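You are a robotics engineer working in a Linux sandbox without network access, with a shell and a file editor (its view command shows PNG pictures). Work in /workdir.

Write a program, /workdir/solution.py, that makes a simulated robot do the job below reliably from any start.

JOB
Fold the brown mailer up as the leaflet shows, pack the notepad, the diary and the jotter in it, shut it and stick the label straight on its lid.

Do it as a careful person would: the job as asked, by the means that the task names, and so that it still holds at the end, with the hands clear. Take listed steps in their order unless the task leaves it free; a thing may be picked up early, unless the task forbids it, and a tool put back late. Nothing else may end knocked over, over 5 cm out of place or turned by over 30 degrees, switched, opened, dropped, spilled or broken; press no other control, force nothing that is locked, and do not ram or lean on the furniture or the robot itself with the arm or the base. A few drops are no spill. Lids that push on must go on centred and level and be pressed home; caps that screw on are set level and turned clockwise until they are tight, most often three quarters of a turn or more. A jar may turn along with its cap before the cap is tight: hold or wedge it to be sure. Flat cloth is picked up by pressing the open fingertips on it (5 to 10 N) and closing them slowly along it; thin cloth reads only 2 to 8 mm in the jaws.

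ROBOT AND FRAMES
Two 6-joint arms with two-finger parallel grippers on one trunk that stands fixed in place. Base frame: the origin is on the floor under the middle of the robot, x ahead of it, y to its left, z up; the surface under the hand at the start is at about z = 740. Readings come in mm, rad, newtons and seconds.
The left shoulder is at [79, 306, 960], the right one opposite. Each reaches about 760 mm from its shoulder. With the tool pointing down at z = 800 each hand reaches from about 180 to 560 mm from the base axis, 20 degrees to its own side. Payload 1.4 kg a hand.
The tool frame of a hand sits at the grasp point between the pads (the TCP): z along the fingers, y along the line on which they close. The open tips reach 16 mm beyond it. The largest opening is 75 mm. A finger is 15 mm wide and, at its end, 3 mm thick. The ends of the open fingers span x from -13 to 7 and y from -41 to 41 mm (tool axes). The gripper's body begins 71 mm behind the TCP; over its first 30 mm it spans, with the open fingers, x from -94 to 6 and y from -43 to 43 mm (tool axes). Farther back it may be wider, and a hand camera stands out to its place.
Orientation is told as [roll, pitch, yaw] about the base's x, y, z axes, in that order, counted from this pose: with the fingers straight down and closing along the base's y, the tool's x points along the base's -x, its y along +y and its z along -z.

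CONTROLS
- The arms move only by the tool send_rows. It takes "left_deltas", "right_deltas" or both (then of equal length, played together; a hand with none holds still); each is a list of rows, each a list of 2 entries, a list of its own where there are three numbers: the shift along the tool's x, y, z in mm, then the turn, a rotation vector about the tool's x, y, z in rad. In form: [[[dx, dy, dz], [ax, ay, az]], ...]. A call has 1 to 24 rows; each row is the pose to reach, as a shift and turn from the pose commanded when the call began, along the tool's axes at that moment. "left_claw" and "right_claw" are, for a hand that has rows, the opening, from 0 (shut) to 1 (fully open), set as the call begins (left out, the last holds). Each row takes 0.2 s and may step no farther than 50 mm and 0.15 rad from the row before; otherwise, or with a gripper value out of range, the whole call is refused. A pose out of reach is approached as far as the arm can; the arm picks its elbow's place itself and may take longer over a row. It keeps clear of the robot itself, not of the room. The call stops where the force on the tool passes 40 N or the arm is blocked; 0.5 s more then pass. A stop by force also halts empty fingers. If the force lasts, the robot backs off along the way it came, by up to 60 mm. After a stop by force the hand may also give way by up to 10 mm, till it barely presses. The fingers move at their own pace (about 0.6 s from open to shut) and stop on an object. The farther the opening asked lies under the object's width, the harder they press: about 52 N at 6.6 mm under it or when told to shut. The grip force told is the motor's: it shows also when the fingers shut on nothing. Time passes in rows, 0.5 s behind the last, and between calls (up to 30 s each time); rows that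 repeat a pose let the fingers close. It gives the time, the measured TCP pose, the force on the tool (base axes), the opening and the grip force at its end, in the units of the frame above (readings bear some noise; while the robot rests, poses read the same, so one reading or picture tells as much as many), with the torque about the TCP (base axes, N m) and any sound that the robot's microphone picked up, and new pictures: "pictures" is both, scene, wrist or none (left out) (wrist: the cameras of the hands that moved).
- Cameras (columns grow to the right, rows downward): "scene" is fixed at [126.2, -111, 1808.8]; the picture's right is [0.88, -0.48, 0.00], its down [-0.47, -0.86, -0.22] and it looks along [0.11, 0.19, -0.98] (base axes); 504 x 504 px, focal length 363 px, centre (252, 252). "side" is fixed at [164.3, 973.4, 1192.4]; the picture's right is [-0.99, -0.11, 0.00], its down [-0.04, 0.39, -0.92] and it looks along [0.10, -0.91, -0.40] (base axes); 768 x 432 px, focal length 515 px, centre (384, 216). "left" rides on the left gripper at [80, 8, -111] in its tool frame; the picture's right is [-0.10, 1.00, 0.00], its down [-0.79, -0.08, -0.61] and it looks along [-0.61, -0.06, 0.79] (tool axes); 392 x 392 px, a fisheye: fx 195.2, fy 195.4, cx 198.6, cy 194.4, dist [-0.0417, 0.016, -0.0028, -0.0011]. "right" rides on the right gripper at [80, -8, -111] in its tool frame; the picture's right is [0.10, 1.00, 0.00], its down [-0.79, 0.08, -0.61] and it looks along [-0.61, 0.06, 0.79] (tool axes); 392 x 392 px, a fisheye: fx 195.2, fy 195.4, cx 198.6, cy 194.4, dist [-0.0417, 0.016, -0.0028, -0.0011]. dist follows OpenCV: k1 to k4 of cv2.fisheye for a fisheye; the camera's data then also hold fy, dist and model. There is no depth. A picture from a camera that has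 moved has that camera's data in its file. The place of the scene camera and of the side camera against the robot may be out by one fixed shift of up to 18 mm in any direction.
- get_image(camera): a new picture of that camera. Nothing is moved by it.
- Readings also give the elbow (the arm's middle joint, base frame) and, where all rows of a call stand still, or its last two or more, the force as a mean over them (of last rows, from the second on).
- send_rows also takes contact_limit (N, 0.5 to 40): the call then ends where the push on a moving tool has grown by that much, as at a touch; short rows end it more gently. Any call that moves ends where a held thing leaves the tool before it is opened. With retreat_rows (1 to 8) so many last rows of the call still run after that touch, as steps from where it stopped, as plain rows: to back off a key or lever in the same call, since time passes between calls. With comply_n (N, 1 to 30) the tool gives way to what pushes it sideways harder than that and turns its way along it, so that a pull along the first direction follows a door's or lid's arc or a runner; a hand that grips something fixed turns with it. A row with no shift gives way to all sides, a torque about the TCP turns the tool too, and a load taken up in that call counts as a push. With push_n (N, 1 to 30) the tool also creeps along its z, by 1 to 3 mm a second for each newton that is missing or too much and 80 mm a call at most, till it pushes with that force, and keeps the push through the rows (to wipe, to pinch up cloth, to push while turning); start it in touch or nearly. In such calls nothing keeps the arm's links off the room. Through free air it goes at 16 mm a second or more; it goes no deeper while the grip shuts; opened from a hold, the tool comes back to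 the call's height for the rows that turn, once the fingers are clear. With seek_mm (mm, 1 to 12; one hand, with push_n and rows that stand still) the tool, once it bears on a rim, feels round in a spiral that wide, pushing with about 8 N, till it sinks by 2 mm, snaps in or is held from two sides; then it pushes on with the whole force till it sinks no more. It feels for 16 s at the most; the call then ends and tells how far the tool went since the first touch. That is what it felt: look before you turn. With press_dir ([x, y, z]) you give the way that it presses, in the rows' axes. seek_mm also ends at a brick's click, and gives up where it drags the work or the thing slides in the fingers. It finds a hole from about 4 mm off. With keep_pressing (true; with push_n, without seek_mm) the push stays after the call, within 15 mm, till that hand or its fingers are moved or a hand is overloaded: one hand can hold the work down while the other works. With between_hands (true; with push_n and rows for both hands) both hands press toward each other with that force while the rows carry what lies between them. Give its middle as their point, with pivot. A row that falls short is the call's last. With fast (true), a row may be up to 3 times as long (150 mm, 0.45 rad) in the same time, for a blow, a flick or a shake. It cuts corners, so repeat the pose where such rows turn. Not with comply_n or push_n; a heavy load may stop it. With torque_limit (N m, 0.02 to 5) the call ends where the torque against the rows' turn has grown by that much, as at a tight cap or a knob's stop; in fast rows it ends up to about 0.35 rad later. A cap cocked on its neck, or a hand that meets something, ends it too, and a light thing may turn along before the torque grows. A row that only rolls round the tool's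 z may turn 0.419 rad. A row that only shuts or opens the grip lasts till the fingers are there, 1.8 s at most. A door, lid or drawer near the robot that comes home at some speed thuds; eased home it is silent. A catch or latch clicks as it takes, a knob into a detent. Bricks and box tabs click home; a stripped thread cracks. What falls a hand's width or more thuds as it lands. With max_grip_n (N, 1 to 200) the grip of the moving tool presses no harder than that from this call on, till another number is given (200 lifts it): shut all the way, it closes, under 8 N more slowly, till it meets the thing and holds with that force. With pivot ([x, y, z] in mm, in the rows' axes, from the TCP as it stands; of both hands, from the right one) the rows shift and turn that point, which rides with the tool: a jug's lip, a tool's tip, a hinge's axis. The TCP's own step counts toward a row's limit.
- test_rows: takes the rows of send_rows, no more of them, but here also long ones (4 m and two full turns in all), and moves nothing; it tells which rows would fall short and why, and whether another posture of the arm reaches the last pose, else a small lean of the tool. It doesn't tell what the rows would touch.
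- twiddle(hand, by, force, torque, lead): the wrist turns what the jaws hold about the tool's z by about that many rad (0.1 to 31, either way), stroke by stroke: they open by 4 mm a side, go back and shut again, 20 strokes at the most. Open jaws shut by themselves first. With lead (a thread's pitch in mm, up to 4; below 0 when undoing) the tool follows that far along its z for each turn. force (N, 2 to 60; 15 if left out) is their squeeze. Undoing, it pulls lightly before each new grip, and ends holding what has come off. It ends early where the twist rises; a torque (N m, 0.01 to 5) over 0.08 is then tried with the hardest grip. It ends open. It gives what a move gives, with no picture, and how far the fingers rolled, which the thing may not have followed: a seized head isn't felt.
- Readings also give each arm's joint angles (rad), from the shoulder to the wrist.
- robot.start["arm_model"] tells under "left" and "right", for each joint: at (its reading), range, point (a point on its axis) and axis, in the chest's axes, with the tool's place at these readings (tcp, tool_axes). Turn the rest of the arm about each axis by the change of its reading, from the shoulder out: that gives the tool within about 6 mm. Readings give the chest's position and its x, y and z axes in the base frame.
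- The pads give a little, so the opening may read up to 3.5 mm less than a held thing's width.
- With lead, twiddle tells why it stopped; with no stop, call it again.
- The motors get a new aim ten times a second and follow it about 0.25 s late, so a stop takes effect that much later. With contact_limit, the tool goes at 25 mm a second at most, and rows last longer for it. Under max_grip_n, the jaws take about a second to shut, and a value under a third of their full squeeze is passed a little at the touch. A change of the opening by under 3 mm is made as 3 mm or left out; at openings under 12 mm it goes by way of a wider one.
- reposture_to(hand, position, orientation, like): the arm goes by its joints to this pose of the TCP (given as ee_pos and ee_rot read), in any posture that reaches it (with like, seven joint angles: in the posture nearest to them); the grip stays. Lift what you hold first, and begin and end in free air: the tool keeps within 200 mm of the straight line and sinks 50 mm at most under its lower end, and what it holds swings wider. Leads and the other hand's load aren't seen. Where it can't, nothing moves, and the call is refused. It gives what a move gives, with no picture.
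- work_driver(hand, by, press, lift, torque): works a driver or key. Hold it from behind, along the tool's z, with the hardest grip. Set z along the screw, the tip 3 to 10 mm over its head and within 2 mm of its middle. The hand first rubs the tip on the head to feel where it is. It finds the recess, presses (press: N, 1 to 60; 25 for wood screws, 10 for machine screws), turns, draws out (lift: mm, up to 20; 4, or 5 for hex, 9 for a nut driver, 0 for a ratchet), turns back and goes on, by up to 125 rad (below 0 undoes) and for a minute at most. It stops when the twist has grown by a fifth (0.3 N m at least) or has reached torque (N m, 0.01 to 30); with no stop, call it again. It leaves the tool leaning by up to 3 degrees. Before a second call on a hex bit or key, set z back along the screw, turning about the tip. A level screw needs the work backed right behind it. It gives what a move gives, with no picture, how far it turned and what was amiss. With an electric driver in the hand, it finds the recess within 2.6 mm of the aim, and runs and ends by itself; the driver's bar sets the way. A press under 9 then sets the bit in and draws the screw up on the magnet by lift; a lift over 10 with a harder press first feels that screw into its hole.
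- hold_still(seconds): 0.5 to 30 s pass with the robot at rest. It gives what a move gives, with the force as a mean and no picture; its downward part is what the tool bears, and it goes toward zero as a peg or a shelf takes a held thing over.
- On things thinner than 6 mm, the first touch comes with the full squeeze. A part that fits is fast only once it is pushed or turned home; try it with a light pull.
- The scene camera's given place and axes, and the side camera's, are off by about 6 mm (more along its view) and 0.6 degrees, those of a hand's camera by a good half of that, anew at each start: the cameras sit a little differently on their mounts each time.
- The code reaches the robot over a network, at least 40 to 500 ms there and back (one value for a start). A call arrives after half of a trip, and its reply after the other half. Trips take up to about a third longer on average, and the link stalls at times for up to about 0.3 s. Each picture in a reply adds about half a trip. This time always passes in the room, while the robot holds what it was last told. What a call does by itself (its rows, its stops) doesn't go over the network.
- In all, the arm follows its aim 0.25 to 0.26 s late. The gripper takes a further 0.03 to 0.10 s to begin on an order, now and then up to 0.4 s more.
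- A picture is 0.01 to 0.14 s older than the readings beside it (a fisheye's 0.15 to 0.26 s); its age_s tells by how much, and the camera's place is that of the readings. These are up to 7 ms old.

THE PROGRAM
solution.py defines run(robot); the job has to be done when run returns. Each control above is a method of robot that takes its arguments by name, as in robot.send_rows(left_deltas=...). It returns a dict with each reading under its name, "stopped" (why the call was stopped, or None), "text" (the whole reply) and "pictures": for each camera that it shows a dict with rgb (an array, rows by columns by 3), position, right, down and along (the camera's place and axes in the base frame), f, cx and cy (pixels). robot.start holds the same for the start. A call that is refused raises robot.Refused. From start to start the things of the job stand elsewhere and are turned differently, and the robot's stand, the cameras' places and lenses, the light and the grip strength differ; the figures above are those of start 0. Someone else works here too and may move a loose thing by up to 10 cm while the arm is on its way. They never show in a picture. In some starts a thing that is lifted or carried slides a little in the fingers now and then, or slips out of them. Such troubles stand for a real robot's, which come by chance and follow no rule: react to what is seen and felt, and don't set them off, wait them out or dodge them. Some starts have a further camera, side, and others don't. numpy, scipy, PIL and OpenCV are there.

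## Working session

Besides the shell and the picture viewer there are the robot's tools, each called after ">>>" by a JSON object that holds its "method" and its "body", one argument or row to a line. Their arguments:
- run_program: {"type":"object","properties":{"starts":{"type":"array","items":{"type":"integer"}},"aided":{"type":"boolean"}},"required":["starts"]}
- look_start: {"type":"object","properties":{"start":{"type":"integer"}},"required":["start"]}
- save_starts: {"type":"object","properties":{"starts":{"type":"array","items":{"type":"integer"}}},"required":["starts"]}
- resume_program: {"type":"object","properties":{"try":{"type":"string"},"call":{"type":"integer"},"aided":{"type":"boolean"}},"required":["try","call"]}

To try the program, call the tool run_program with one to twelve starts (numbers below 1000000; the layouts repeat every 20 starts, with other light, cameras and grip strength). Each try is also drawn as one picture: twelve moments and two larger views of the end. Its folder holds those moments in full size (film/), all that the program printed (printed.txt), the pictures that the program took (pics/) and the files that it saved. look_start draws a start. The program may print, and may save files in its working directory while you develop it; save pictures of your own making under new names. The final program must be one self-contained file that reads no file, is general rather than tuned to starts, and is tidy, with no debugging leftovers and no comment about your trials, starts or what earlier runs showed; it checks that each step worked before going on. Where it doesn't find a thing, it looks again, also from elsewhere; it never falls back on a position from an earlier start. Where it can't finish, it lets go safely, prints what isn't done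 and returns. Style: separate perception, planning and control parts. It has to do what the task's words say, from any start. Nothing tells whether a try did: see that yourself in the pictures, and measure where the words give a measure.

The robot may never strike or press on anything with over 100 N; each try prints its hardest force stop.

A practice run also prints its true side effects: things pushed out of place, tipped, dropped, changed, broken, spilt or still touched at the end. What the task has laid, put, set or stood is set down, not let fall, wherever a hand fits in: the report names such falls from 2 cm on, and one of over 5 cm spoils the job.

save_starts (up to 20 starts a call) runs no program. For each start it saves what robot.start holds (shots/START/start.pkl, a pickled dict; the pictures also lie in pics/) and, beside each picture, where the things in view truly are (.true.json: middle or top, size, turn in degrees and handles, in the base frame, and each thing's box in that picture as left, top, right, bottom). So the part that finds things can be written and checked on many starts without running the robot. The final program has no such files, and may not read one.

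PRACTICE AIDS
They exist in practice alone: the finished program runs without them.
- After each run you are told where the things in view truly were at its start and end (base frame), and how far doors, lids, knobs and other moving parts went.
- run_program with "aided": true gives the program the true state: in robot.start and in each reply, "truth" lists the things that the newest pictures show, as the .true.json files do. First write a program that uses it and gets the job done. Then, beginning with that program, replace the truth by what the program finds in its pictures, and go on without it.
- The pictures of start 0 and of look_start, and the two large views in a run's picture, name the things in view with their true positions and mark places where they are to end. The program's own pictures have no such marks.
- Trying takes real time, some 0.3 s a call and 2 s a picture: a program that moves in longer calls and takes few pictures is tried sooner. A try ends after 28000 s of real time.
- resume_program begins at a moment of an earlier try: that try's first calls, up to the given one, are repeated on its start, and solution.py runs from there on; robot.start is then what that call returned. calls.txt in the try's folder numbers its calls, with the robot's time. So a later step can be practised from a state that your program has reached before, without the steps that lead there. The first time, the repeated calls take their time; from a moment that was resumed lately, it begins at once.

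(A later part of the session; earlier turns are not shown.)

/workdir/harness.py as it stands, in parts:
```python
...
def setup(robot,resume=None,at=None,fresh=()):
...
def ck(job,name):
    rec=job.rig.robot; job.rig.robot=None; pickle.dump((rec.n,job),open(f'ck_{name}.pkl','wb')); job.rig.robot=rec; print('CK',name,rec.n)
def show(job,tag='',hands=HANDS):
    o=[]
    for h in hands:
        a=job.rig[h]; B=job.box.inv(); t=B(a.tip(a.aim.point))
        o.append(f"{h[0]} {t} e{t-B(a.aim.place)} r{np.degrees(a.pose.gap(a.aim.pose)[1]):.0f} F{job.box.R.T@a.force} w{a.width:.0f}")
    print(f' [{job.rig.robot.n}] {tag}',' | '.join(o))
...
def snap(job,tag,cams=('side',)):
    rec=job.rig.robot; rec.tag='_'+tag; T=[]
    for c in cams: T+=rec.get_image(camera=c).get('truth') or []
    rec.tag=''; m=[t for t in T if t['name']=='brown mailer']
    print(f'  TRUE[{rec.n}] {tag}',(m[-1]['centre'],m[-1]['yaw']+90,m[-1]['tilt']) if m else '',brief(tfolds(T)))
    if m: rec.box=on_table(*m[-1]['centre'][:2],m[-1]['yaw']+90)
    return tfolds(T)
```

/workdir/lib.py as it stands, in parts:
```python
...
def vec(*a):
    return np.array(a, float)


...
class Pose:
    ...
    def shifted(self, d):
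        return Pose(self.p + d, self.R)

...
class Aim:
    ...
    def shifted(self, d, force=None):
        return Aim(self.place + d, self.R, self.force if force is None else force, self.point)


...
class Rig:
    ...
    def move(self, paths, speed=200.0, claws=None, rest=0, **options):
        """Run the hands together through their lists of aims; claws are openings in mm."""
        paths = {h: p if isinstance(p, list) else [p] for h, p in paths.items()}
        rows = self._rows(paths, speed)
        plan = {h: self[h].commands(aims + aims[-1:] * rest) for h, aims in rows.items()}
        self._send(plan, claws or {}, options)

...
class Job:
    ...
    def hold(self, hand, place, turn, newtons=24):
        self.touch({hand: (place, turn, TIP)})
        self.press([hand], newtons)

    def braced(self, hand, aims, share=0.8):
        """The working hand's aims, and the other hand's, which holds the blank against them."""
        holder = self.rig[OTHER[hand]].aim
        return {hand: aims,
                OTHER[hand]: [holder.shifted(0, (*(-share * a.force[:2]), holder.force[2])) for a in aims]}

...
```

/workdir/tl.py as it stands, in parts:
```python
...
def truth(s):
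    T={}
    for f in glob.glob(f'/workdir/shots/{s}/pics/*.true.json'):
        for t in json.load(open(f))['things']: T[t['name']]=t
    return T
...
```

```bash
cd /workdir; cat src/a_geometry.py src/b_arm.py src/e_control.py
```

```text
"""Fold a roll-end mailer, pack three books into it, shut it and label it.

Lengths are in mm and angles in degrees unless a name says otherwise.  The
mailer's frame has its origin under the middle of the floor panel, u toward
the lid, v to the left and z up.
"""
import re

import cv2
import numpy as np
from scipy import ndimage
from scipy.optimize import least_squares
from scipy.spatial.transform import Rotation

# =============================================================================
# Geometry
# =============================================================================

TABLE_Z = 740.0
HANDS = ("left", "right")
SIDE = {"left": 1, "right": -1}
OTHER = {"left": "right", "right": "left"}
TOOL_DOWN = np.diag([-1.0, 1.0, -1.0])


def vec(*a):
    return np.array(a, float)


def unit(v):
    return np.asarray(v, float) / np.linalg.norm(v)


def rot(w):
    """Rotation matrix of a rotation vector (rad)."""
    x, y, z = w
    angle = (x * x + y * y + z * z) ** 0.5
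    if angle < 1e-12:
        return np.eye(3)
    k = np.array([[0, -z, y], [z, 0, -x], [-y, x, 0]]) / angle
    return np.eye(3) + np.sin(angle) * k + (1 - np.cos(angle)) * (k @ k)


def rotvec(matrix):
    return Rotation.from_matrix(matrix).as_rotvec()


def rx(deg):
    return rot((np.radians(deg), 0, 0))


def ry(deg):
    return rot((0, np.radians(deg), 0))


def rz(deg):
    return rot((0, 0, np.radians(deg)))


def wrap(deg, period=360.0):
    return (deg + period / 2) % period - period / 2


class Pose:
    """A rigid motion: a rotation R, then a shift p."""

    def __init__(self, p=(0, 0, 0), R=None):
        self.p = np.array(p, float)
        self.R = np.eye(3) if R is None else R

    def __matmul__(self, other):
        return Pose(self.p + self.R @ other.p, self.R @ other.R)

    def __call__(self, points):
        return np.asarray(points, float) @ self.R.T + self.p

    def inv(self):
        return Pose(-self.R.T @ self.p, self.R.T)

    def shifted(self, d):
        return Pose(self.p + d, self.R)

    def toward(self, other, share):
        turn = rotvec(self.R.T @ other.R)
        return Pose(self.p + share * (other.p - self.p), self.R @ rot(share * turn))

    def gap(self, other):
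        """Distance (mm) and angle (rad) to another pose."""
        return np.linalg.norm(other.p - self.p), np.linalg.norm(rotvec(self.R.T @ other.R))

    @property
    def yaw(self):
        return np.degrees(np.arctan2(self.R[1, 0], self.R[0, 0]))


def on_table(x, y, yaw):
    return Pose((x, y, TABLE_Z), rz(yaw))


# ---- The die-cut blank ------------------------------------------------------

CARD = 3.0


def arc(u, v, radius, start, end, n=6):
    return [(u + radius * np.cos(a), v + radius * np.sin(a)) for a in np.radians(np.linspace(start, end, n))]


def both_sides(half):
    return half + [(u, -v) for u, v in reversed(half)]


def die_cut():
    """name -> (parent, a point of its crease, the crease's axis, outline), parents first."""
    panels = {
        "floor": (None, None, None, both_sides([(-59, 108.2), (59, 108.2)])),
        "front": ("floor", (-59, 0), (0, 1),
                  both_sides([(-106.5, 0.01), (-107.8, 5), (-111.5, 8.7), (-116.5, 10), (-116.5, 105), (-59, 105)])),
        "back": ("floor", (59, 0), (0, -1), both_sides([(59, 105), (117, 105)])),
        "lid": ("back", (117, 0), (0, -1), both_sides([(117, 97.5), (231, 97.5)])),
        "tuck": ("lid", (231, 0), (0, -1), both_sides([(231, 92.5)] + arc(263.5, 72.5, 20, 90, 0))),
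    }
    ear = [(61.5, 105), (61.5, 155), (65, 159.5), (100, 159.5), (114, 135), (115, 105)]
    flaps = {
        "front ear": ("front", 105, [(-u, v) for u, v in ear]),
        "back ear": ("back", 105, ear),
        "outer": ("floor", 108.2, [(-59, 108.2), (-59, 166.3), (59, 166.3), (59, 108.2)]),
        "top": ("outer", 166.3, [(-56, 166.3), (-56, 173.2), (56, 173.2), (56, 166.3)]),
        "inner": ("top", 173.2, [(-56, 173.2), (-53, 228.5), (53, 228.5), (56, 173.2)]),
        "wing": ("lid", 97.5, [(119.5, 97.5), (125, 113), (135, 126), (150, 137), (169, 146), (207.5, 146),
                               (225, 97.5)]),
    }
    for hand, s in SIDE.items():
        for name, (parent, v, outline) in flaps.items():
            parent = f"{hand} {parent}" if parent in flaps else parent
            panels[f"{hand} {name}"] = (parent, (0, s * v), (s, 0), [(a, s * b) for a, b in outline])
    return panels


PANELS = die_cut()
CREASES = [name for name in PANELS if name != "floor"]


def panel_poses(folds):
    """Where each panel's flat coordinates go, in the mailer's frame, at these crease angles."""
    poses = {}
    for name, (parent, point, axis, _) in PANELS.items():
        if parent is None:
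            poses[name] = Pose()
            continue
        R = rot(np.radians(folds.get(name, 0.0)) * vec(*axis, 0))
        pivot = vec(*point, CARD / 2)
        poses[name] = poses[parent] @ Pose(pivot - R @ pivot, R)
    return poses


def outline_samples(outline, spacing):
    """Points along a polygon, with the outward normal at each."""
    corners = np.array(outline, float)
    following = np.roll(corners, -1, 0)
    sense = np.sign(np.sum(corners[:, 0] * following[:, 1] - corners[:, 1] * following[:, 0]))
    points, normals = [], []
    for a, b in zip(corners, following):
        length = np.linalg.norm(b - a)
        count = int(round(length / spacing))
        for i in range(count):
            points.append(a + (b - a) * (i + 0.5) / count)
            normals.append(sense * vec(b[1] - a[1], a[0] - b[0]) / length)
    return np.array(points), np.array(normals)


# =============================================================================
# The arm's model
# =============================================================================

JOINTS = [0, 1, 3, 4, 5, 6]                                  # the third listed joint is a dummy
STIFFNESS = vec(80, 80, 80, 12, 12, 12)                      # N m / rad
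FRICTION = np.radians([0.26, 0.75, 0.55, 0.42, 0.44, 0.40])  # how far a moving joint trails its aim
TIP = vec(2, 0, 16)                                          # the shut fingertips in the tool's frame
FULL_OPENING = 75.0


def camera_mount(hand):
    s = SIDE[hand]
    axes = np.column_stack([(-0.097 * s, 0.9953, 0), (-0.7875, -0.0767 * s, -0.6115), (-0.6086, -0.0595 * s, 0.7913)])
    return Pose((80.3, 7.9 * s, -111.3), Rotation.from_matrix(axes).as_matrix())


def nudge(x):
    """A small rigid motion from three shifts and three turns."""
    return Pose(x[:3], rot(np.radians(x[3:6])))


class ArmModel:
    """Kinematics of one arm, as its motors tell it and, after calibration, as it truly is.

    errors: joint offsets (6), camera mount (6), arm base (6), sag under gravity (5).
    """

    ERROR_MEAN = np.r_[np.zeros(16), -0.8, 0, 0.05, 0.04, 0.25, 0.5, 0.4]
    ERROR_SIGMA = np.r_[[1.5] * 6, [3.0] * 3, [0.4] * 3, [4.0] * 3, 1.0, 1.5, 0.5, 0.03, 0.05, 0.15, 0.4, 0.3]

    def __init__(self, start, hand):
        model = start["arm_model"][hand]
        chest = Pose(start["chest position"], np.array(start["chest axes"], float).T)
        self.at = np.array(model["at"])[JOINTS]
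        self.low, self.high = np.array(model["range"])[JOINTS].T
        self.points = chest(np.array(model["point"])[JOINTS])
        self.axes = np.array([unit(a) for a in np.array(model["axis"])[JOINTS]]) @ chest.R.T
        self.home = chest @ Pose(model["tcp"], Rotation.from_matrix(np.array(model["tool_axes"]).T).as_matrix())
        self.mount = camera_mount(hand)
        self.errors = self.ERROR_MEAN.copy()

    def chain(self, q):
        """The tool's pose, and a point on and the direction of each joint's axis."""
        R, shift = np.eye(3), np.zeros(3)
        points, axes = np.empty((6, 3)), np.empty((6, 3))
        for i in range(6):
            points[i], axes[i] = R @ self.points[i] + shift, R @ self.axes[i]
            R = R @ rot(self.axes[i] * (q[i] - self.at[i]))
            shift = points[i] - R @ self.points[i]
        return Pose(shift, R) @ self.home, points, axes

    def told(self, q):
        return self.chain(q)[0]

    def gravity_torque(self, q):
        tool, points, axes = self.chain(q)
        centres = np.array([points[0], (points[1] + points[2]) / 2, (points[2] + points[3]) / 2,
                            points[4], points[5], tool((-40, 0, -85))])
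        weights = np.triu(np.ones((6, 6))) * vec(0, 1.3, 1.0, 0.45, 0.4, 0.7) * 9.81e-3
        lever = weights @ centres - weights.sum(1)[:, None] * points
        return lever[:, 0] * axes[:, 1] - lever[:, 1] * axes[:, 0]

    def true(self, q, errors=None, torque=None):
        e = self.errors if errors is None else errors
        torque = self.gravity_torque(q) if torque is None else torque
        sag = np.r_[0, e[18:22] * torque[1:5], e[22] * np.tanh(torque[5] / 0.05)]
        base = Pose(self.points[0]) @ nudge(e[12:18]) @ Pose(-self.points[0])
        return base @ self.told(q + np.radians(e[:6] + sag))

    def camera(self, q, errors=None, torque=None):
        e = self.errors if errors is None else errors
        return self.true(q, e, torque) @ self.mount @ nudge(e[6:12])

    def solve(self, target, seed, forward=None, margin=0.0):
        """Joint angles that bring the tool to a pose, and what is left over (mm)."""
        q = np.array(seed, float)
        for _ in range(40):
            tool, points, axes = self.chain(q)
            now = forward(q) if forward else tool
            miss = np.r_[target.p - now.p, 200 * rotvec(target.R @ now.R.T)]
            if np.linalg.norm(miss) < 0.05:
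                break
            J = np.hstack([np.cross(axes, tool.p - points), 200 * axes]).T
            step = J.T @ np.linalg.solve(J @ J.T + 25 * np.eye(6), miss)
            q = np.clip(q + step * min(1.0, 0.4 / np.abs(step).max()), self.low + margin, self.high - margin)
        return q, np.linalg.norm(miss)

    def give(self, q, point, force):
        """How far the soft joints must be aimed beyond q to push with this force at a tool point."""
        tool, points, axes = self.chain(q)
        return np.cross(axes, tool(point) - points) @ force * 1e-3 / STIFFNESS


def hand_axes(yaw=0.0, forward=0.0, left=0.0):
    """The tool turned by yaw about the vertical, its fingers then swung forward and to the left."""
    swing = np.radians(vec(left, -forward, 0))
    return rot(swing) @ rz(yaw) @ TOOL_DOWN


class Aim:
    """Where a point of the tool shall be, how the tool is turned, and what force it shall exert there."""

    def __init__(self, place, R, force=(0, 0, 0), point=TIP):
        self.place, self.R = np.array(place, float), R
        self.force, self.point = np.array(force, float), np.array(point, float)

    @property
    def pose(self):
        return Pose(self.place - self.R @ self.point, self.R)

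    def toward(self, other, share):
        here = Pose(self.pose(other.point), self.R).toward(Pose(other.place, other.R), share)
        return Aim(here.p, here.R, self.force + share * (other.force - self.force), other.point)

    def shifted(self, d, force=None):
        return Aim(self.place + d, self.R, self.force if force is None else force, self.point)


# =============================================================================
# Control
# =============================================================================

class Failed(Exception):
    """A step did not work."""


class Blocked(Failed):
    """A move was stopped or fell short."""


class Arm:
    """One arm's state: what was read last, what is aimed at and what was commanded for it."""

    def __init__(self, start, hand):
        self.hand = hand
        self.model = ArmModel(start, hand)
        self.q = self.model.at.copy()
        self.read(start)
        self.restart()

    def read(self, reply):
        h = self.hand
        R = Rotation.from_euler("xyz", reply[f"{h}_ee_rot"]).as_matrix() @ TOOL_DOWN
        self.reading = Pose(reply[f"{h}_ee_pos"], R)
        self.q = self.model.solve(self.reading, np.array(reply[f"{h}_joint angles"])[JOINTS])[0]
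        self.width = reply[f"{h}_width"]
        self.force = np.array(reply[f"{h}_ft_force"], float)

    def restart(self):
        """Take the arm's present place as its aim and its command."""
        self.command = self.reading
        self.aim_q, self.slack = self.q.copy(), np.zeros(6)
        self.aim = Aim(self.tip(), self.pose.R)

    @property
    def pose(self):
        return self.model.true(self.q)

    def tip(self, point=TIP):
        return self.pose(point)

    def commands(self, aims):
        """For each aim: the joints it needs, the lead against their friction, and the pose to command."""
        q, slack, out = self.aim_q, self.slack, []
        for aim in aims:
            new, miss = self.model.solve(aim.pose, q, self.model.true, margin=0.02)
            if miss > 3:
                raise Blocked(f"the {self.hand} hand cannot reach {aim.place.round()}")
            slack = np.clip(slack + (new - q) / np.radians(0.2), -1, 1)
            q = new
            joints = q + FRICTION * slack + self.model.give(q, aim.point, aim.force)
            out.append((aim, q, slack, self.model.told(np.clip(joints, self.model.low, self.model.high))))
        return out


class Rig:
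    """Both arms, moved by true poses and forces."""

    ROW_TIME, ROW_SHIFT, ROW_TURN, ROWS = 0.2, 48.0, 0.145, 24

    def __init__(self, robot):
        self.robot = robot
        self.arms = {hand: Arm(robot.start, hand) for hand in HANDS}
        self.cameras = set(robot.start["pictures"])
        self.heard = ""

    def __getitem__(self, hand):
        return self.arms[hand]

    def picture(self, camera):
        return Picture(camera, self.robot.get_image(camera=camera)["pictures"][camera])

    def move(self, paths, speed=200.0, claws=None, rest=0, **options):
        """Run the hands together through their lists of aims; claws are openings in mm."""
        paths = {h: p if isinstance(p, list) else [p] for h, p in paths.items()}
        rows = self._rows(paths, speed)
        plan = {h: self[h].commands(aims + aims[-1:] * rest) for h, aims in rows.items()}
        self._send(plan, claws or {}, options)

    def grip(self, hand, opening, rows=3, **options):
        arm = self[hand]
        self._send({hand: [(arm.aim, arm.aim_q, arm.slack, arm.command)] * rows}, {hand: opening}, options)

    def settle(self, hands, tolerance=1.0, tries=3):
        """Work off what friction has left between hands in free air and their aims."""
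        for attempt in range(tries):
            plan = {}
            for arm in (self[h] for h in hands):
                if np.linalg.norm(arm.tip(arm.aim.point) - arm.aim.place) < tolerance:
                    continue
                left = arm.aim_q - arm.q
                ahead = arm.model.solve(arm.command, arm.q)[0] - arm.q
                lead = np.where(np.sign(ahead) == np.sign(left), np.abs(ahead), 0.9 * FRICTION)
                lead = np.clip(lead, 0.7 * FRICTION, 2.0 * FRICTION) * np.sign(left)
                lead = np.where(np.abs(left) > np.radians(0.07), lead, 0.0)
                plan[arm.hand] = [(arm.aim, arm.aim_q, np.clip(lead / FRICTION, -1, 1),
                                   arm.model.told(arm.aim_q + lead))] * 2
            if not plan:
                return
            self._send(plan, {}, {})

    def _rows(self, paths, speed):
        rows = {h: [] for h in paths}
        now = {h: self[h].aim for h in paths}
        for leg in range(max(map(len, paths.values()))):
            goals = {h: path[min(leg, len(path) - 1)] for h, path in paths.items()}
            count = 1
            for h, goal in goals.items():
                shift, turn = Pose(now[h].pose(goal.point), now[h].R).gap(Pose(goal.place, goal.R))
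                count = max(count, shift / min(speed * self.ROW_TIME, 40.0), turn / 0.12,
                            np.linalg.norm(goal.force - now[h].force) / 3.0)
            count = int(np.ceil(count))
            for h, goal in goals.items():
                rows[h] += [now[h].toward(goal, (i + 1) / count) for i in range(count)]
            now = goals
        return rows

    def _split_long_rows(self, plan):
        last = {h: self[h].command for h in plan}
        out = {h: [] for h in plan}
        for row in zip(*plan.values()):
            row = dict(zip(plan, row))
            gaps = np.array([last[h].gap(row[h][3]) for h in plan])
            count = max(1, int(np.ceil((gaps / (self.ROW_SHIFT, self.ROW_TURN)).max())))
            for h in plan:
                out[h] += [row[h][:3] + (last[h].toward(row[h][3], (i + 1) / count),) for i in range(count)]
                last[h] = row[h][3]
        return out

    def _send(self, plan, claws, options):
        plan = self._split_long_rows(plan)
        self.heard = ""
        for first in range(0, len(next(iter(plan.values()))), self.ROWS):
            call = dict(options)
            for h, rows in plan.items():
                steps = [self[h].command.inv() @ row[3] for row in rows[first:first + self.ROWS]]
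                call[f"{h}_deltas"] = [[s.p.tolist(), rotvec(s.R).tolist()] for s in steps]
                if h in claws:
                    call[f"{h}_claw"] = float(np.clip(claws[h] / FULL_OPENING, 0, 1))
            reply = self.robot.send_rows(**call)
            self.heard += reply["text"]
            for arm in self.arms.values():
                arm.read(reply)
            if reply["stopped"] or "out of reach" in reply["text"]:
                for h in plan:
                    self[h].restart()
                raise Blocked(reply["stopped"] or re.search(r".*out of reach.*", reply["text"]).group())
            for h, rows in plan.items():
                arm = self[h]
                arm.aim, arm.aim_q, arm.slack, arm.command = rows[first:first + self.ROWS][-1]
```

```bash
cd /workdir; cat src/c_vision.py src/d_scene.py src/g_job.py
```

```text
# =============================================================================
# Perception
# =============================================================================

class Picture:
    """A camera's picture with its lens, its given pose and its colour classes."""

    def __init__(self, name, data):
        self.name = name
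        self.rgb = np.asarray(data["rgb"])
        axes = np.column_stack([data["right"], data["down"], data["along"]])
        self.pose = Pose(data["position"], Rotation.from_matrix(axes).as_matrix())
        self.focal = vec(data["f"], data.get("fy", data["f"]))
        self.centre = vec(data["cx"], data["cy"]) - 0.5
        self.dist = np.array(data["dist"], float) if data.get("model") == "fisheye" else None
        self.smooth = cv2.GaussianBlur(self.rgb.astype(np.float32), (0, 0), 0.6) + 2.0
        red, green, blue = np.moveaxis(self.smooth, 2, 0)
        self.light = self.smooth.mean(2)
        self.warm, self.yellow = np.log(red / green), np.log(green / blue)
        self.table = (self.warm < -0.06) & (self.yellow > -0.3) & (self.light > 22)
        self.card = (self.warm > 0.09) & (self.warm + self.yellow > 0.3) & (self.yellow > 0.13) & (self.light > 25)

    def project(self, points, pose=None):
        """Pixels of base-frame points, seen from the given pose."""
        pose = pose or self.pose
        local = (np.asarray(points, float) - pose.p) @ pose.R
        if self.dist is None:
            return self.centre + self.focal * local[..., :2] / np.maximum(local[..., 2:], 1.0)
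        radius = np.hypot(local[..., 0], local[..., 1]) + 1e-9
        angle = np.arctan2(radius, local[..., 2])
        return self.centre + self.focal * local[..., :2] * (self._bent(np.minimum(angle, 1.7)) / radius)[..., None]

    def _bent(self, angle):
        k, t = self.dist, angle * angle
        return angle * (1 + t * (k[0] + t * (k[1] + t * (k[2] + t * k[3]))))

    def rays(self, pixels):
        """Unit directions of pixels in the camera's own axes."""
        xy = (np.asarray(pixels, float) - self.centre) / self.focal
        radius = np.linalg.norm(xy, axis=-1, keepdims=True) + 1e-9
        if self.dist is None:
            angle = np.arctan(radius)
        else:
            angles = np.linspace(0, 1.7, 400)
            angle = np.interp(radius, self._bent(angles), angles)
        return np.concatenate([xy / radius * np.sin(angle), np.cos(angle)], -1)

    def inside(self, pixels):
        height, width = self.light.shape
        ok = ((pixels >= 2) & (pixels <= (width - 3, height - 3))).all(-1)
        if self.dist is not None:
            ok &= np.linalg.norm(pixels - self.centre, axis=-1) < 192
        return ok

    @staticmethod
    def sample(layer, pixels):
        flat = np.asarray(pixels, np.float32).reshape(-1, 2)
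        layer = layer.astype(np.float32, copy=False)
        planes = [layer] if layer.ndim == 2 else np.moveaxis(layer, 2, 0)
        values = [ndimage.map_coordinates(p, flat.T[::-1], order=1) for p in planes]
        return np.stack(values, -1).reshape(np.shape(pixels)[:-1] + layer.shape[2:])


class Shape:
    """The mailer's panels and edge samples, placed by a pose and crease angles."""

    def __init__(self, spacing=5.0):
        self.samples = {}
        for name, (_, _, _, outline) in PANELS.items():
            points, normals = outline_samples(outline, spacing)
            rim, _ = outline_samples(outline, 12.0)
            self.samples[name] = (points, normals)

    def edges(self, pose, folds):
        """Edge points on both faces, the edge's direction there and its outward normal."""
        poses = panel_poses(folds)
        faces, along, outward = [], [], []
        for name, (points, normals) in self.samples.items():
            place = pose @ poses[name]
            zero = np.zeros((len(points), 1))
            faces.append(np.stack([place(np.hstack([points, zero + z])) for z in (0, CARD)], 1))
            along.append(np.hstack([-normals[:, 1:], normals[:, :1], zero]) @ place.R.T)
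            outward.append(np.hstack([normals, zero]) @ place.R.T)
        return np.concatenate(faces), np.concatenate(along), np.concatenate(outward)

    @staticmethod
    def mask(picture, camera, pose, folds, scale=2):
        """The mailer's silhouette, drawn `scale` times finer than the picture."""
        mask = np.zeros(np.array(picture.light.shape) * scale, np.uint8)
        for name, place in panel_poses(folds).items():
            corners = np.array(PANELS[name][3], float)
            steps = np.linspace(0, 1, 6, endpoint=False)[:, None]
            rim = (corners[:, None] + steps * (np.roll(corners, -1, 0) - corners)[:, None]).reshape(-1, 2)
            for z in (0, CARD / 2, CARD):
                pixels = picture.project((pose @ place)(np.column_stack([rim, np.full(len(rim), z)])), camera)
                pixels = np.clip((pixels + 0.5) * scale - 0.5, -4000, 4000)
                cv2.fillPoly(mask, [np.round(pixels * 8).astype(np.int32)], 1, shift=3)
        return mask


SHAPE = Shape()


def silhouette(picture, camera, pose, folds):
    """Edge samples on the mailer's outline: (index, face), pixel, outward normal in the picture."""
    faces, along, _ = SHAPE.edges(pose, folds)
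    pixels = picture.project(faces, camera)
    tangent = picture.project(faces[:, 0] + along, camera) - pixels[:, 0]
    tangent /= np.linalg.norm(tangent, axis=1, keepdims=True) + 1e-9
    normal = tangent[:, ::-1] * (1, -1)
    mask = SHAPE.mask(picture, camera, pose, folds)
    found = []
    for sign in (1, -1):
        face = (sign * np.einsum("nfk,nk->nf", pixels, normal)).argmax(1)
        pixel = pixels[np.arange(len(face)), face]
        ok = picture.inside(pixel)
        for reach in (1.5, 3.0):
            probe = np.round((pixel + sign * reach * normal + 0.5) * 2 - 0.5).astype(int)
            probe = np.clip(probe, 0, np.array(mask.shape[::-1]) - 1)
            ok &= mask[probe[:, 1], probe[:, 0]] == 0
        found.append((np.flatnonzero(ok), face[ok], pixel[ok], sign * normal[ok]))
    return [np.concatenate(part) for part in zip(*found)]


def card_edges(picture, pixels, normals, reach):
    """How far along each normal the nearest step from card to table lies (nan: none)."""
    steps = np.arange(-reach - 3, reach + 3.01, 0.5)
    line = pixels[:, None] + steps[:, None] * normals[:, None]
    seen = picture.inside(line)
    card = (picture.sample(picture.card, line) > 0.5) & seen
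    table = (picture.sample(picture.table, line) > 0.5) & seen
    colour = picture.sample(picture.smooth, line)
    level = colour[..., 0] - colour[..., 1] - 0.04 * colour[..., 1]
    k = np.arange(6, len(steps) - 6)
    middle = (level[:, k - 4] + level[:, k + 5]) / 2
    crossing = (level[:, k] >= middle) & (level[:, k + 1] < middle) & card[:, k - 5] & table[:, k + 6]
    offset = steps[k] + 0.5 * (level[:, k] - middle) / np.maximum(level[:, k] - level[:, k + 1], 1e-6)
    offset = np.where(crossing, offset, np.inf)
    best = offset[np.arange(len(offset)), np.abs(offset).argmin(1)]
    return np.where(np.isfinite(best), best, np.nan)


def fit_edges(pictures, state, sigmas, reaches, start=None):
    """Fit parameters so that the mailer's drawn outline lies on its edges in the pictures.

    state(x) gives (camera poses, the mailer's pose, crease angles); the prior on x is zero
    with these sigmas.  Returns x, its covariance and the share of the outline that was matched.
    """
    sigmas = np.asarray(sigmas, float)
    x = np.zeros(len(sigmas)) if start is None else np.array(start, float)
    for reach in reaches:
        cameras, pose, folds = state(x)
        matches, drawn = [], 0
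        for picture, camera in zip(pictures, cameras):
            index, face, pixel, normal = silhouette(picture, camera, pose, folds)
            offset = card_edges(picture, pixel, normal, reach) if len(index) else np.zeros(0)
            ok = np.isfinite(offset)
            matches.append((index[ok], face[ok], pixel[ok] + offset[ok, None] * normal[ok], normal[ok]))
            drawn += len(index)

        def residuals(y):
            cams, place, angles = state(y)
            faces = SHAPE.edges(place, angles)[0]
            return np.concatenate([np.einsum("nk,nk->n", p.project(faces[i, f], c) - target, n)
                                   for p, c, (i, f, target, n) in zip(pictures, cams, matches)])

        r = residuals(x)
        nudges = np.diag(sigmas * 1e-3)
        J = np.column_stack([(residuals(x + d) - r) * 1e3 for d in nudges])
        step, scale = np.zeros(len(x)), max(0.6, reach / 4)
        for _ in range(8):
            weight = 0.5 / scale ** 2 / (1 + ((r + J @ step) / scale) ** 2) ** 2
            H = J.T @ (J * weight[:, None]) + np.eye(len(x))
            step = -np.linalg.solve(H, J.T @ (weight * r) + x / sigmas)
        x = x + step * sigmas
    matched = np.sum(np.abs(r + J @ step) < 1.2)
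    return x, np.linalg.inv(H) * np.outer(sigmas, sigmas), matched, drawn


def table_grid(step, x_range=(100, 860), y_range=(-660, 700), z=TABLE_Z):
    xs, ys = np.arange(*x_range, step), np.arange(*y_range, step)
    X, Y = np.meshgrid(xs, ys, indexing="ij")
    return np.stack([X, Y, np.full(X.shape, z)], -1).astype(float)


def from_above(picture, layer, grid, camera=None):
    """A layer of a picture as it lies on a level grid; zero where the picture shows nothing."""
    pixels = picture.project(grid, camera)
    return picture.sample(layer, pixels) * picture.inside(pixels)


def find_blank(pictures):
    """The flat blank's rough pose: where its outline best covers card and is ringed by table."""
    step, half = 4.0, 80
    grid = table_grid(step, (-150, 900), (-700, 700))
    evidence = sum(from_above(p, p.card.astype(np.float32) - p.table, grid) for p in pictures).astype(np.float32)
    best = (-np.inf, None)
    for yaw in np.arange(-60, 60.1, 2.0):
        stencil = np.zeros((2 * half + 1,) * 2, np.uint8)
        for _, _, _, outline in PANELS.values():
            cells = np.array(outline) @ rz(yaw)[:2, :2].T / step + half
            cv2.fillPoly(stencil, [np.round(cells[:, ::-1] * 8).astype(np.int32)], 1, shift=3)
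        ringed = 2.0 * stencil - cv2.dilate(stencil, np.ones((13, 13), np.uint8))
        score = cv2.matchTemplate(evidence, ringed.astype(np.float32), cv2.TM_CCORR) / stencil.sum()
        i, j = np.unravel_index(score.argmax(), score.shape)
        if score[i, j] > best[0]:
            best = (score[i, j], on_table(*grid[i + half, j + half, :2], yaw))
    return best[1] if best[0] > 0.4 else None


def locate_camera(picture, camera, mailer):
    """A camera's pose in the flat blank's frame, with its covariance; None if too little is seen."""
    def state(x):
        return [Pose(camera.p + x[:3], rot(np.radians(x[3:])) @ camera.R)], mailer, {}

    x, covariance, matched, drawn = fit_edges([picture], state, [15] * 3 + [4] * 3, [24, 16, 10, 6, 3, 2, 2])
    if matched < max(90, 0.4 * drawn):
        return None
    return mailer.inv() @ state(x)[0][0], covariance + np.diag([0.15] * 3 + [0.004] * 3)


class Calibration:
    """Finds the arms' errors, the fixed cameras' poses and the blank's pose from views of the flat blank."""

    FIXED_SIGMA = vec(11, 11, 12, 0.6, 0.6, 0.6)

    def __init__(self, models, mailer):
        self.models, self.mailer = models, mailer
        self.views, self.fixed = [], {}

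    def joints(self, picture):
        """The joint readings at which a hand camera's picture was taken."""
        model = self.models[picture.name]
        return model.solve(picture.pose @ model.mount.inv(), model.at)[0]

    def camera(self, picture):
        if picture.name in self.models:
            return self.models[picture.name].camera(self.joints(picture))
        return self.fixed.get(picture.name, picture.pose)

    def add(self, picture):
        found = locate_camera(picture, self.camera(picture), self.mailer)
        if found:
            q = self.joints(picture) if picture.name in self.models else None
            torque = None if q is None else self.models[picture.name].gravity_torque(q)
            self.views.append((picture.name, picture.pose, q, torque, found[0], np.linalg.cholesky(found[1])))
            self._solve()
        return found is not None

    def _solve(self):
        count = len(ArmModel.ERROR_MEAN)

        def errors(x, hand):
            first = 3 + count * HANDS.index(hand)
            return ArmModel.ERROR_MEAN + ArmModel.ERROR_SIGMA * x[first:first + count]

        def residuals(x):
            mailer, out = on_table(*x[:3]), [x[3:]]
            for name, given, q, torque, local, root in self.views:
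                seen = mailer @ local
                expected = given if q is None else self.models[name].camera(q, errors(x, name), torque)
                miss = np.r_[expected.p - seen.p, np.degrees(rotvec(expected.R @ seen.R.T))]
                miss = miss / self.FIXED_SIGMA if q is None else np.linalg.solve(root, miss)
                out.append(miss / (1 + miss @ miss / 25) ** 0.25)
            return np.concatenate(out)

        x = np.r_[self.mailer.p[:2], self.mailer.yaw, np.concatenate(
            [(self.models[h].errors - ArmModel.ERROR_MEAN) / ArmModel.ERROR_SIGMA for h in HANDS])]
        x = least_squares(residuals, x, method="lm", xtol=1e-4, ftol=1e-4).x
        self.mailer = on_table(*x[:3])
        for hand in HANDS:
            self.models[hand].errors = errors(x, hand)
        self.fixed = {name: self.mailer @ local for name, _, q, _, local, _ in self.views if q is None}


# =============================================================================
# The job
# =============================================================================

OUTER_PAD = TIP + (0, FULL_OPENING / 2, 0)


class Job:
    def __init__(self, robot):
        self.rig = Rig(robot)
        self.calibration = None
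        self.box = None
        self.folds = {}

    def aim(self, hand, place, turn=(0, 0, 0), force=(0, 0, 0), point=TIP):
        """An aim in the mailer's frame, told for the left hand and mirrored for the right.

        turn: the yaw, then how far the fingers swing forward and inward.
        """
        s = SIDE[hand]
        mirror = vec(1, s, 1)
        return Aim(self.box(mirror * place), self.box.R @ hand_axes(s * turn[0], turn[1], -s * turn[2]),
                   self.box.R @ (mirror * force), mirror * point)

    def here(self, hand):
        arm = self.rig[hand]
        return self.box.inv()(arm.tip(arm.aim.point)) * (1, SIDE[hand], 1)

    def survey(self):
        rig = self.rig
        self.box = on_table(340, 0, 0)
        rig.move({h: self.aim(h, (-20, 340, 200)) for h in HANDS})
        blank = find_blank([rig.picture(c) for c in ("scene", "left", "right")])
        self.calibration = Calibration({h: rig[h].model for h in HANDS}, blank)
        for camera in rig.cameras - set(HANDS):
            self.calibration.add(rig.picture(camera))
        self.box = on_table(340, 0.6 * blank.p[1], 0)
        for view in (((0, 150, 130), (0, 0, 0)), ((-20, 130, 110), (-70, 0, 35)), ((70, 130, 110), (-25, 25, 20)),
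                     ((10, 130, 100), (30, 0, 40)), ((-30, 190, 110), (-50, -10, 5)), ((30, 100, 100), (0, 10, 15))):
            rig.move({h: self.aim(h, *view) for h in HANDS}, rest=1, claws=dict.fromkeys(HANDS, 0))
            for hand in HANDS:
                self.calibration.add(rig.picture(hand))
        self.box = self.calibration.mailer
        for view in (((20, 110, 25), (-45, 15, 25)), ((0, 90, 20), (0, 0, 10))):
            rig.move({h: self.aim(h, *view) for h in HANDS}, rest=1)
            for hand in HANDS:
                self.calibration.add(rig.picture(hand))
        self.box = self.calibration.mailer

    def touch(self, spots):
        """Set fingertips down gently; spots maps a hand to (place, turn, point)."""
        for rise, speed in ((9, 100), (-3, 15)):
            self.rig.move({h: self.aim(h, vec(*place) + (0, 0, rise), turn, point=point)
                           for h, (place, turn, point) in spots.items()}, speed=speed, rest=int(rise < 0))

    def press(self, hands, newtons):
        rig = self.rig
        rig.move({h: Aim(rig[h].tip(rig[h].aim.point), rig[h].aim.R, (0, 0, -newtons), rig[h].aim.point)
                  for h in hands})

    def lift_off(self, hands, rise=30):
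        aims = {h: self.rig[h].aim for h in hands}
        self.rig.move({h: [a.shifted(0, (0, 0, 0)), a.shifted((0, 0, rise), (0, 0, 0))] for h, a in aims.items()})

    def drag(self, goal):
        rig = self.rig
        self.touch({h: ((0, 90, CARD), (0, 0, 10), TIP) for h in HANDS})
        self.press(HANDS, 6)
        paths = {}
        for h in HANDS:
            aim = rig[h].aim
            local = self.box.inv()(aim.place)
            places = [self.box.toward(goal, s)(local) for s in np.linspace(0, 1, 6)]
            paths[h] = [Aim(b, aim.R, aim.force + 2.0 * unit(b - a)) for a, b in zip(places, places[1:])]
        rig.move(paths, speed=60, rest=1)
        self.lift_off(HANDS, 60)
        self.box = goal

    def relocate(self, cameras):
        pictures = [self.rig.picture(c) for c in cameras]
        poses = [self.calibration.camera(p) for p in pictures]
        box = self.box
        state = lambda x: (poses, box @ Pose((x[0], x[1], 0), rz(x[2])), self.folds)
        x, _, matched, drawn = fit_edges(pictures, state, (15, 15, 6), [24, 16, 10, 6, 3, 2, 2])
        self.box = state(x)[1]
        return matched, drawn

    def hold(self, hand, place, turn, newtons=24):
        self.touch({hand: (place, turn, TIP)})
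        self.press([hand], newtons)

    def braced(self, hand, aims, share=0.8):
        """The working hand's aims, and the other hand's, which holds the blank against them."""
        holder = self.rig[OTHER[hand]].aim
        return {hand: aims,
                OTHER[hand]: [holder.shifted(0, (*(-share * a.force[:2]), holder.force[2])) for a in aims]}

    def pry(self, hand, edge, out, radius, turn, point, preload, resist, angle):
        """Lift a flap off the table by the friction of one fingertip pushed against its edge."""
        rig, edge, out, up = self.rig, vec(*edge), vec(*out), vec(0, 0, 1)
        self.touch({hand: (edge + 6 * out, turn, point)})
        start = self.here(hand)
        start += out * ((edge - start) @ out - 2)
        rig.move(self.braced(hand, [self.aim(hand, start, turn, -f * out - 3.5 * up, point) for f in (5, 5, preload)]),
                 speed=10, rest=1)
        crease = self.here(hand) - radius * out
        aims = []
        for rise in np.r_[0, 0, np.cumsum(np.minimum(np.linspace(0.8, 5, 40), 3.0))]:
            a = min(rise / radius, np.radians(angle))
            radial, tangent = np.cos(a) * out + np.sin(a) * up, np.cos(a) * up - np.sin(a) * out
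            aims.append(self.aim(hand, crease + radius * radial, turn,
                                 -preload * radial + resist * min(rise / 6, 1) * tangent, point))
            if a >= np.radians(angle):
                break
        rig.move(self.braced(hand, aims))
        slipped = (self.here(hand) - crease) @ radial < radius - 8
        rig.move(self.braced(hand, [aims[-1].shifted(0, (0, 0, 0)),
                                    self.aim(hand, crease + (radius + 18) * radial, turn, point=point)]), speed=100)
        return not slipped
```

View /workdir/start0/pics/000_side.png

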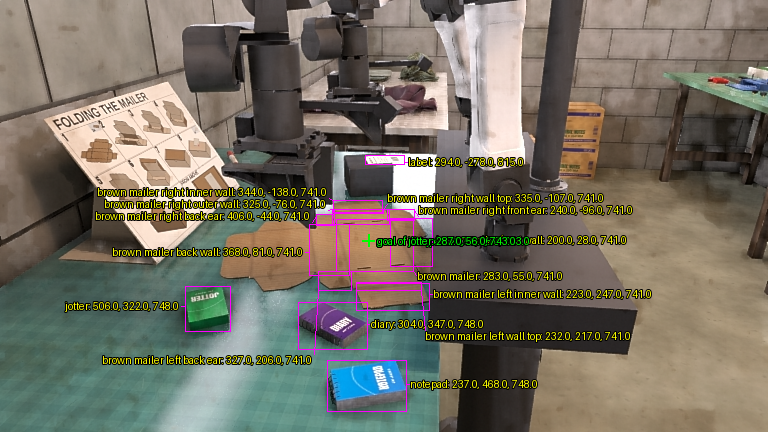

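```bash
cd /workdir; ls v runs runs/021_start15 | head -80; cat mont.py tl.py; cat runs/021_start15/log.txt
```

```text
runs:
002_start5
003_start5
004_start5
005_start4
006_start4
007_start5
008_start4
008_start9
009_start4
010_start4
011_start4
012_start4
013_start4
014_start4
015_start4
016_start4
017_start15
018_start15
019_start15
020_start15
021_start15

runs/021_start15:
calls.txt
ck_wing.pkl
film
film.png
log.txt
pics
printed.txt
solution.py

v:
a.png
b.png
sc0.png
sc1.png
import sys,cv2,glob,os,numpy as np
# mont.py run cols height item[:x0,y0,x1,y1] ...   item = glob in runs/<run>*/pics (or a path); writes v/a.png
run,cols,H=sys.argv[1],int(sys.argv[2]),int(sys.argv[3]); ims=[]
if os.path.exists('/workdir/v/a.png'): os.remove('/workdir/v/a.png')
for a in sys.argv[4:]:
    f,*c=a.split(':')
    for f in sorted(glob.glob(f) if '/' in f else glob.glob(f'/workdir/runs/{run}*/pics/{f}.png')):
        im=cv2.imread(f)
        if c: x0,y0,x1,y1=map(int,c[0].split(',')); im=im[y0:y1,x0:x1]
        im=(255*(im/255.)**.8).astype(np.uint8)
        im=cv2.resize(im,(int(im.shape[1]*H/im.shape[0]),H),interpolation=cv2.INTER_CUBIC if H>im.shape[0] else cv2.INTER_AREA)
        cv2.putText(im,f.split('/')[-1][:-4],(3,14),0,.5,(0,255,255),1); ims.append(im)
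rows=[np.hstack(ims[i:i+cols]) for i in range(0,len(ims),cols)]; W=max(r.shape[1] for r in rows)
cv2.imwrite('/workdir/v/a.png',np.vstack([np.pad(r,((0,0),(0,W-r.shape[1]),(0,0))) for r in rows]))
import json,glob,pickle,numpy as np,cv2
def truth(s):
    T={}
    for f in glob.glob(f'/workdir/shots/{s}/pics/*.true.json'):
        for t in json.load(open(f))['things']: T[t['name']]=t
    return T
def start(s): return pickle.load(open(f'/workdir/shots/{s}/start.pkl','rb'))
def proj(c,P):
    P=np.asarray(P,float)-np.array(c['position'])
    x,y,z=P@np.array(c['right']),P@np.array(c['down']),P@np.array(c['along'])
    if c.get('model')=='fisheye':
        r=np.hypot(x,y)+1e-9; th=np.arctan2(r,z); k=c['dist']; t2=th*th
        d=th*(1+t2*(k[0]+t2*(k[1]+t2*(k[2]+t2*k[3]))))
        return np.stack([c['cx']+c['f']*d*x/r,c['cy']+c['fy']*d*y/r],-1)
    return np.stack([c['cx']+c['f']*x/z,c['cy']+c['f']*y/z],-1)
def rect(c,ctr,a,ur,vr,z,k=2):
    u=np.arange(ur[1],ur[0],-1/k); v=np.arange(vr[1],vr[0],-1/k)
    V,U=np.meshgrid(v,u)
    P=np.stack([ctr[0]+U*np.cos(a)-V*np.sin(a),ctr[1]+U*np.sin(a)+V*np.cos(a),0*U+z],-1)
    p=proj(c,P).astype(np.float32)
    return cv2.remap(c['rgb'],p[...,0]-.5,p[...,1]-.5,cv2.INTER_CUBIC)
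def save(n,im): cv2.imwrite('/workdir/v/'+n+'.png',im[...,::-1])
def mpose(T):
    import lib
    m=T['brown mailer']; a=m['yaw']+90
    P=lib.panel_poses({}); 
    H={'left inner wall':(0,222.4),'right inner wall':(0,-222.4),'left front ear':(-82.7,152),'right front ear':(-82.7,-152),'left back ear':(82.7,152),'right back ear':(82.7,-152)}
    A=[(0,0)]; B=[m['centre'][:2]]
    for n,h in H.items():
        if 'brown mailer '+n in T: A.append(h); B.append(T['brown mailer '+n]['handles'][0][:2])
    A=np.array(A,float);B=np.array(B,float)
    if len(A)>2:
        a0=A-A.mean(0); b0=B-B.mean(0); a=np.degrees(np.arctan2((a0[:,0]*b0[:,1]-a0[:,1]*b0[:,0]).sum(),(a0*b0).sum()))
    c=B.mean(0)-lib.rz(a)[:2,:2]@A.mean(0)
    return lib.on_table(*c,a)
def overlay(pic,cam,pose,folds,k=2,all=False):
    import lib
    im=cv2.resize(pic.rgb,None,fx=k,fy=k,interpolation=cv2.INTER_CUBIC)
    px=pic.project(lib.SHAPE.edges(pose,folds)[0][:,1],cam) if all else lib.silhouette(pic,cam,pose,folds)[2]
    for p in px:
        if np.abs(p).max()<3000: cv2.circle(im,tuple(np.round((p+.5)*k-.5).astype(int).tolist()),1,(255,0,255),-1)
    return im
resumed at 39 off 0.9
True
  TRUE[51] wing ([344.0, -3.0, 742.0], 4.0, 0) Lw=14
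CK wing 52
```

```bash
cd /workdir; cat > solution.py <<'E'
import sys
sys.path.insert(0,'/workdir')
from harness import *
def run(robot):
    job,rec=setup(robot,('021','wing')); rig=job.rig
    A=job.aim; here=job.here; L,R='left','right'; Z=vec(0,0,1)
    T=(0,0,50); H=(-60,30,10)
    rig.move({L:A(L,(175,175,40),T),R:A(R,(-35,-30,50),H)},claws={L:0})
    job.hold(R,(-35,-30,3),H); show(job,'held')
    rig.move({L:[A(L,(175,165,9),T),A(L,(175,135,7),T),A(L,(175,112,6),T)]},speed=50,rest=1); show(job,'under',[L]); snap(job,'under',(L,'side'))
    ck(job,'under')
    def at(b,r,v,back=0):
        t=np.radians(b); rad=vec(np.cos(t),0,np.sin(t)); tg=vec(-np.sin(t),0,np.cos(t))
        return A(L,vec(59,v,1.5)+r*rad-4*tg,(0,-back,50),300/r*tg)
    for leg in ([(8,116,106),(14,116,97),(22,116,88),(30,116,85)],[(45,116,85),(60,116,85)],[(75,110,85),(90,100,85,5)],[(100,75,85,10),(110,50,85,10)],[(122,48,85,10),(135,48,85,10)]):
        rig.move(job.braced(L,[at(*a) for a in leg]),speed=50,rest=1); show(job,str(leg[-1])); snap(job,'b',(L,'side'))
    ck(job,'b135')
    rig.move(job.braced(L,[at(110,48,85,10),at(85,50,90,10).shifted(0,(0,0,0)),A(L,(75,190,90),T)]),speed=80); snap(job,'off',(L,'side'))
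    ck(job,'back')
E
python3 - <<'E'
import tl
T=tl.truth(15)
for n,t in T.items():
    if 'mailer ' not in n or 'goal' in n: print(t)
E
```

```text
{'name': 'brown mailer', 'centre': [322.0, -11.0, 741.0], 'size': [216.0, 118.0, 3.0], 'yaw': -82.0, 'tilt': 0, 'foot_top_z': [740.0, 743.0], 'box': [12, 60, 120, 165]}
{'name': 'notepad', 'centre': [342.0, 322.0, 748.0], 'size': [90.0, 56.0, 16.0], 'yaw': -13.0, 'tilt': 0, 'foot_top_z': [740.0, 756.0], 'box': [207, 64, 257, 123]}
{'name': 'diary', 'centre': [472.0, 390.0, 748.0], 'size': [90.0, 56.0, 16.0], 'yaw': 6.0, 'tilt': 0, 'foot_top_z': [740.0, 756.0], 'box': [250, 131, 282, 179]}
{'name': 'jotter', 'centre': [472.0, 270.0, 748.0], 'size': [90.0, 56.0, 16.0], 'yaw': -127.0, 'tilt': 0, 'foot_top_z': [740.0, 756.0], 'box': [176, 139, 233, 185]}
{'name': 'label', 'centre': [506.0, -268.0, 815.0], 'size': [62.0, 90.0, 0.0], 'yaw': -88.0, 'tilt': 0, 'foot_top_z': [814.0, 816.0], 'box': [5, 204, 31, 230]}
```

>>> {"method": "resume_program", "body": {
  "try": "runs/021_start15",
  "call": 52,
  "aided": true
}}

```text
start 15: the program crashed; ended at 82 s after 5 calls; force stops 1, the hardest at 40 N; side effects: order box is still touched; order box left dust is still touched; picture: runs/022_start15/film.png
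truly, at the start (base frame, mm): brown mailer middle [322.0, -11.0, 741.0], turned -82.0 degrees; notepad middle [342.0, 322.0, 748.0], turned -13.0 degrees; brown mailer inside top [326.0, -10.0, 743.0], turned -82.0 degrees; diary middle [472.0, 390.0, 748.0], turned 6.0 degrees; jotter middle [472.0, 270.0, 748.0], turned -127.0 degrees; label middle [506.0, -268.0, 815.0], turned -88.0 degrees; brown mailer front wall middle [235.0, -23.0, 741.0], turned to 0.0 degrees (shut 90.0, open 0.0); brown mailer left inner wall middle [295.0, 189.0, 741.0], turned to 0.0 degrees (shut 90.0, open 0.0); brown mailer right front ear middle [254.0, -153.0, 741.0], turned to -0.0 degrees (shut 90.0, open 0.0); brown mailer right outer wall middle [341.0, -147.0, 741.0], turned to 0.0 degrees (shut 90.0, open 0.0); brown mailer left wall top middle [299.0, 157.0, 741.0], turned to 0.0 degrees (shut 90.0, open 0.0); brown mailer left back ear middle [390.0, 131.0, 741.0], turned to 0.0 degrees (shut 90.0, open 0.0); brown mailer left front ear middle [219.0, 107.0, 741.0], turned to -0.0 degrees (shut 90.0, open 0.0); brown mailer back wall middle [410.0, 1.0, 741.0], turned to -0.0 degrees (shut 90.0, open 0.0); brown mailer left outer wall middle [304.0, 125.0, 741.0], turned to 0.0 degrees (shut 90.0, open 0.0); brown mailer right wall top middle [345.0, -179.0, 741.0], turned to 0.0 degrees (shut 90.0, open 0.0)
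truly, at the end (base frame, mm): brown mailer middle [344.0, -4.0, 742.0], turned -87.0 degrees; notepad middle [342.0, 322.0, 748.0], turned -13.0 degrees; brown mailer inside top [348.0, -4.0, 743.0], turned -87.0 degrees; diary middle [472.0, 390.0, 748.0], turned 6.0 degrees; jotter middle [472.0, 270.0, 748.0], turned -127.0 degrees; label middle [506.0, -268.0, 815.0], turned -88.0 degrees; brown mailer left lid wing middle [513.0, 123.0, 749.0], turned to 19.5 degrees (shut 90.0, open 0.0); brown mailer front wall middle [256.0, -9.0, 742.0], turned to 0.2 degrees (shut 90.0, open 0.0); brown mailer left back ear middle [423.0, 132.0, 742.0], turned to 0.0 degrees (shut 90.0, open 0.0); brown mailer left front ear middle [250.0, 122.0, 742.0], turned to 0.0 degrees (shut 90.0, open 0.0); brown mailer left outer wall middle [336.0, 133.0, 742.0], turned to 0.2 degrees (shut 90.0, open 0.0); brown mailer back wall middle [432.0, 1.0, 742.0], turned to 0.0 degrees (shut 90.0, open 0.0); brown mailer lid middle [518.0, 6.0, 742.0], turned to -0.0 degrees (shut 90.0, open 0.0); brown mailer left wall top middle [334.0, 165.0, 742.0], turned to -0.0 degrees (shut 90.0, open 0.0); brown mailer right front ear middle [265.0, -140.0, 742.0], turned to 0.1 degrees (shut 90.0, open 0.0); brown mailer tuck flap middle [601.0, 11.0, 742.0], turned to 0.1 degrees (shut 90.0, open 0.0)
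truly, parts that move: brown mailer front wall turns from 90 (shut) to 0 (open) degrees: 0 at the start, 0 to 0.2 on the way, 0.2 at the end; brown mailer left inner wall turns from 90 (shut) to 0 (open) degrees: 0 at the start, 0 to 0 on the way, -0 at the end; brown mailer right front ear turns from 90 (shut) to 0 (open) degrees: -0 at the start, -0 to 0.1 on the way, 0.1 at the end; brown mailer right outer wall turns from 90 (shut) to 0 (open) degrees: 0 at the start, 0 to 0 on the way, 0 at the end; brown mailer left wall top turns from 90 (shut) to 0 (open) degrees: 0 at the start, 0 to 0 on the way, -0 at the end; brown mailer left back ear turns from 90 (shut) to 0 (open) degrees: 0 at the start, 0 to 0 on the way, 0 at the end; brown mailer left front ear turns from 90 (shut) to 0 (open) degrees: -0 at the start, -0 to -0 on the way, 0 at the end; brown mailer back wall turns from 90 (shut) to 0 (open) degrees: -0 at the start, -0 to -0 on the way, 0 at the end
Traceback (most recent call last):
  File "solution.py", line 10, in run
    rig.move({L:[A(L,(175,165,9),T),A(L,(175,135,7),T),A(L,(175,112,6),T)]},speed=50,rest=1); show(job,'under',[L]); snap(job,'under',(L,'side'))
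    ~~~~~~~~^^^^^^^^^^^^^^^^^^^^^^^^^^^^^^^^^^^^^^^^^^^^^^^^^^^^^^^^^^^^^^^^^^^^^^^^^^^^^^^^
  File "/workdir/lib.py", line 645, in move
    self._send(plan, claws or {}, options)
    ~~~~~~~~~~^^^^^^^^^^^^^^^^^^^^^^^^^^^^
  File "/workdir/lib.py", line 714, in _send
    raise Blocked(reply["stopped"] or re.search(r".*out of reach.*", reply["text"]).group())
lib.Blocked: stopped in row 12 (right hand): the force on the tool passed its limit at 40 N (the readings are from after the stop); the commanded pose is now the measured one
```

```bash
cd /workdir; cat runs/022_start15/log.txt; cat runs/022_start15/calls.txt | tail -8 | cut -c1-300; ls runs/022_start15/film
```

```text
resumed at 52 off 0.2
 [56] held l [174.8 176.5  39.6] e[-0.2  1.5 -0.4] r0 F[-5.6 -0.9  1. ] w0 | r [-39.3  25.    0.3] e[-3.4 -5.2 -3.5] r1 F[ 0.3  0.1 18.9] w0
   [57] stopped in row 12 (right hand): the force on the tool passed its limit at 40 N (the readings are from after the stop); the commanded pose is now the measured one
50 68.4 s get_image
51 68.6 s get_image
52 71.6 s send_rows
53 74.3 s send_rows
54 75.4 s send_rows
55 77.0 s send_rows
56 79.3 s send_rows
57 82.3 s send_rows
00_47s.png
01_52s.png
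02_52s.png
03_60s.png
04_65s.png
05_65s.png
06_72s.png
07_72s.png
08_77s.png
09_82s.png
10_82s.png
11_82s.png
```

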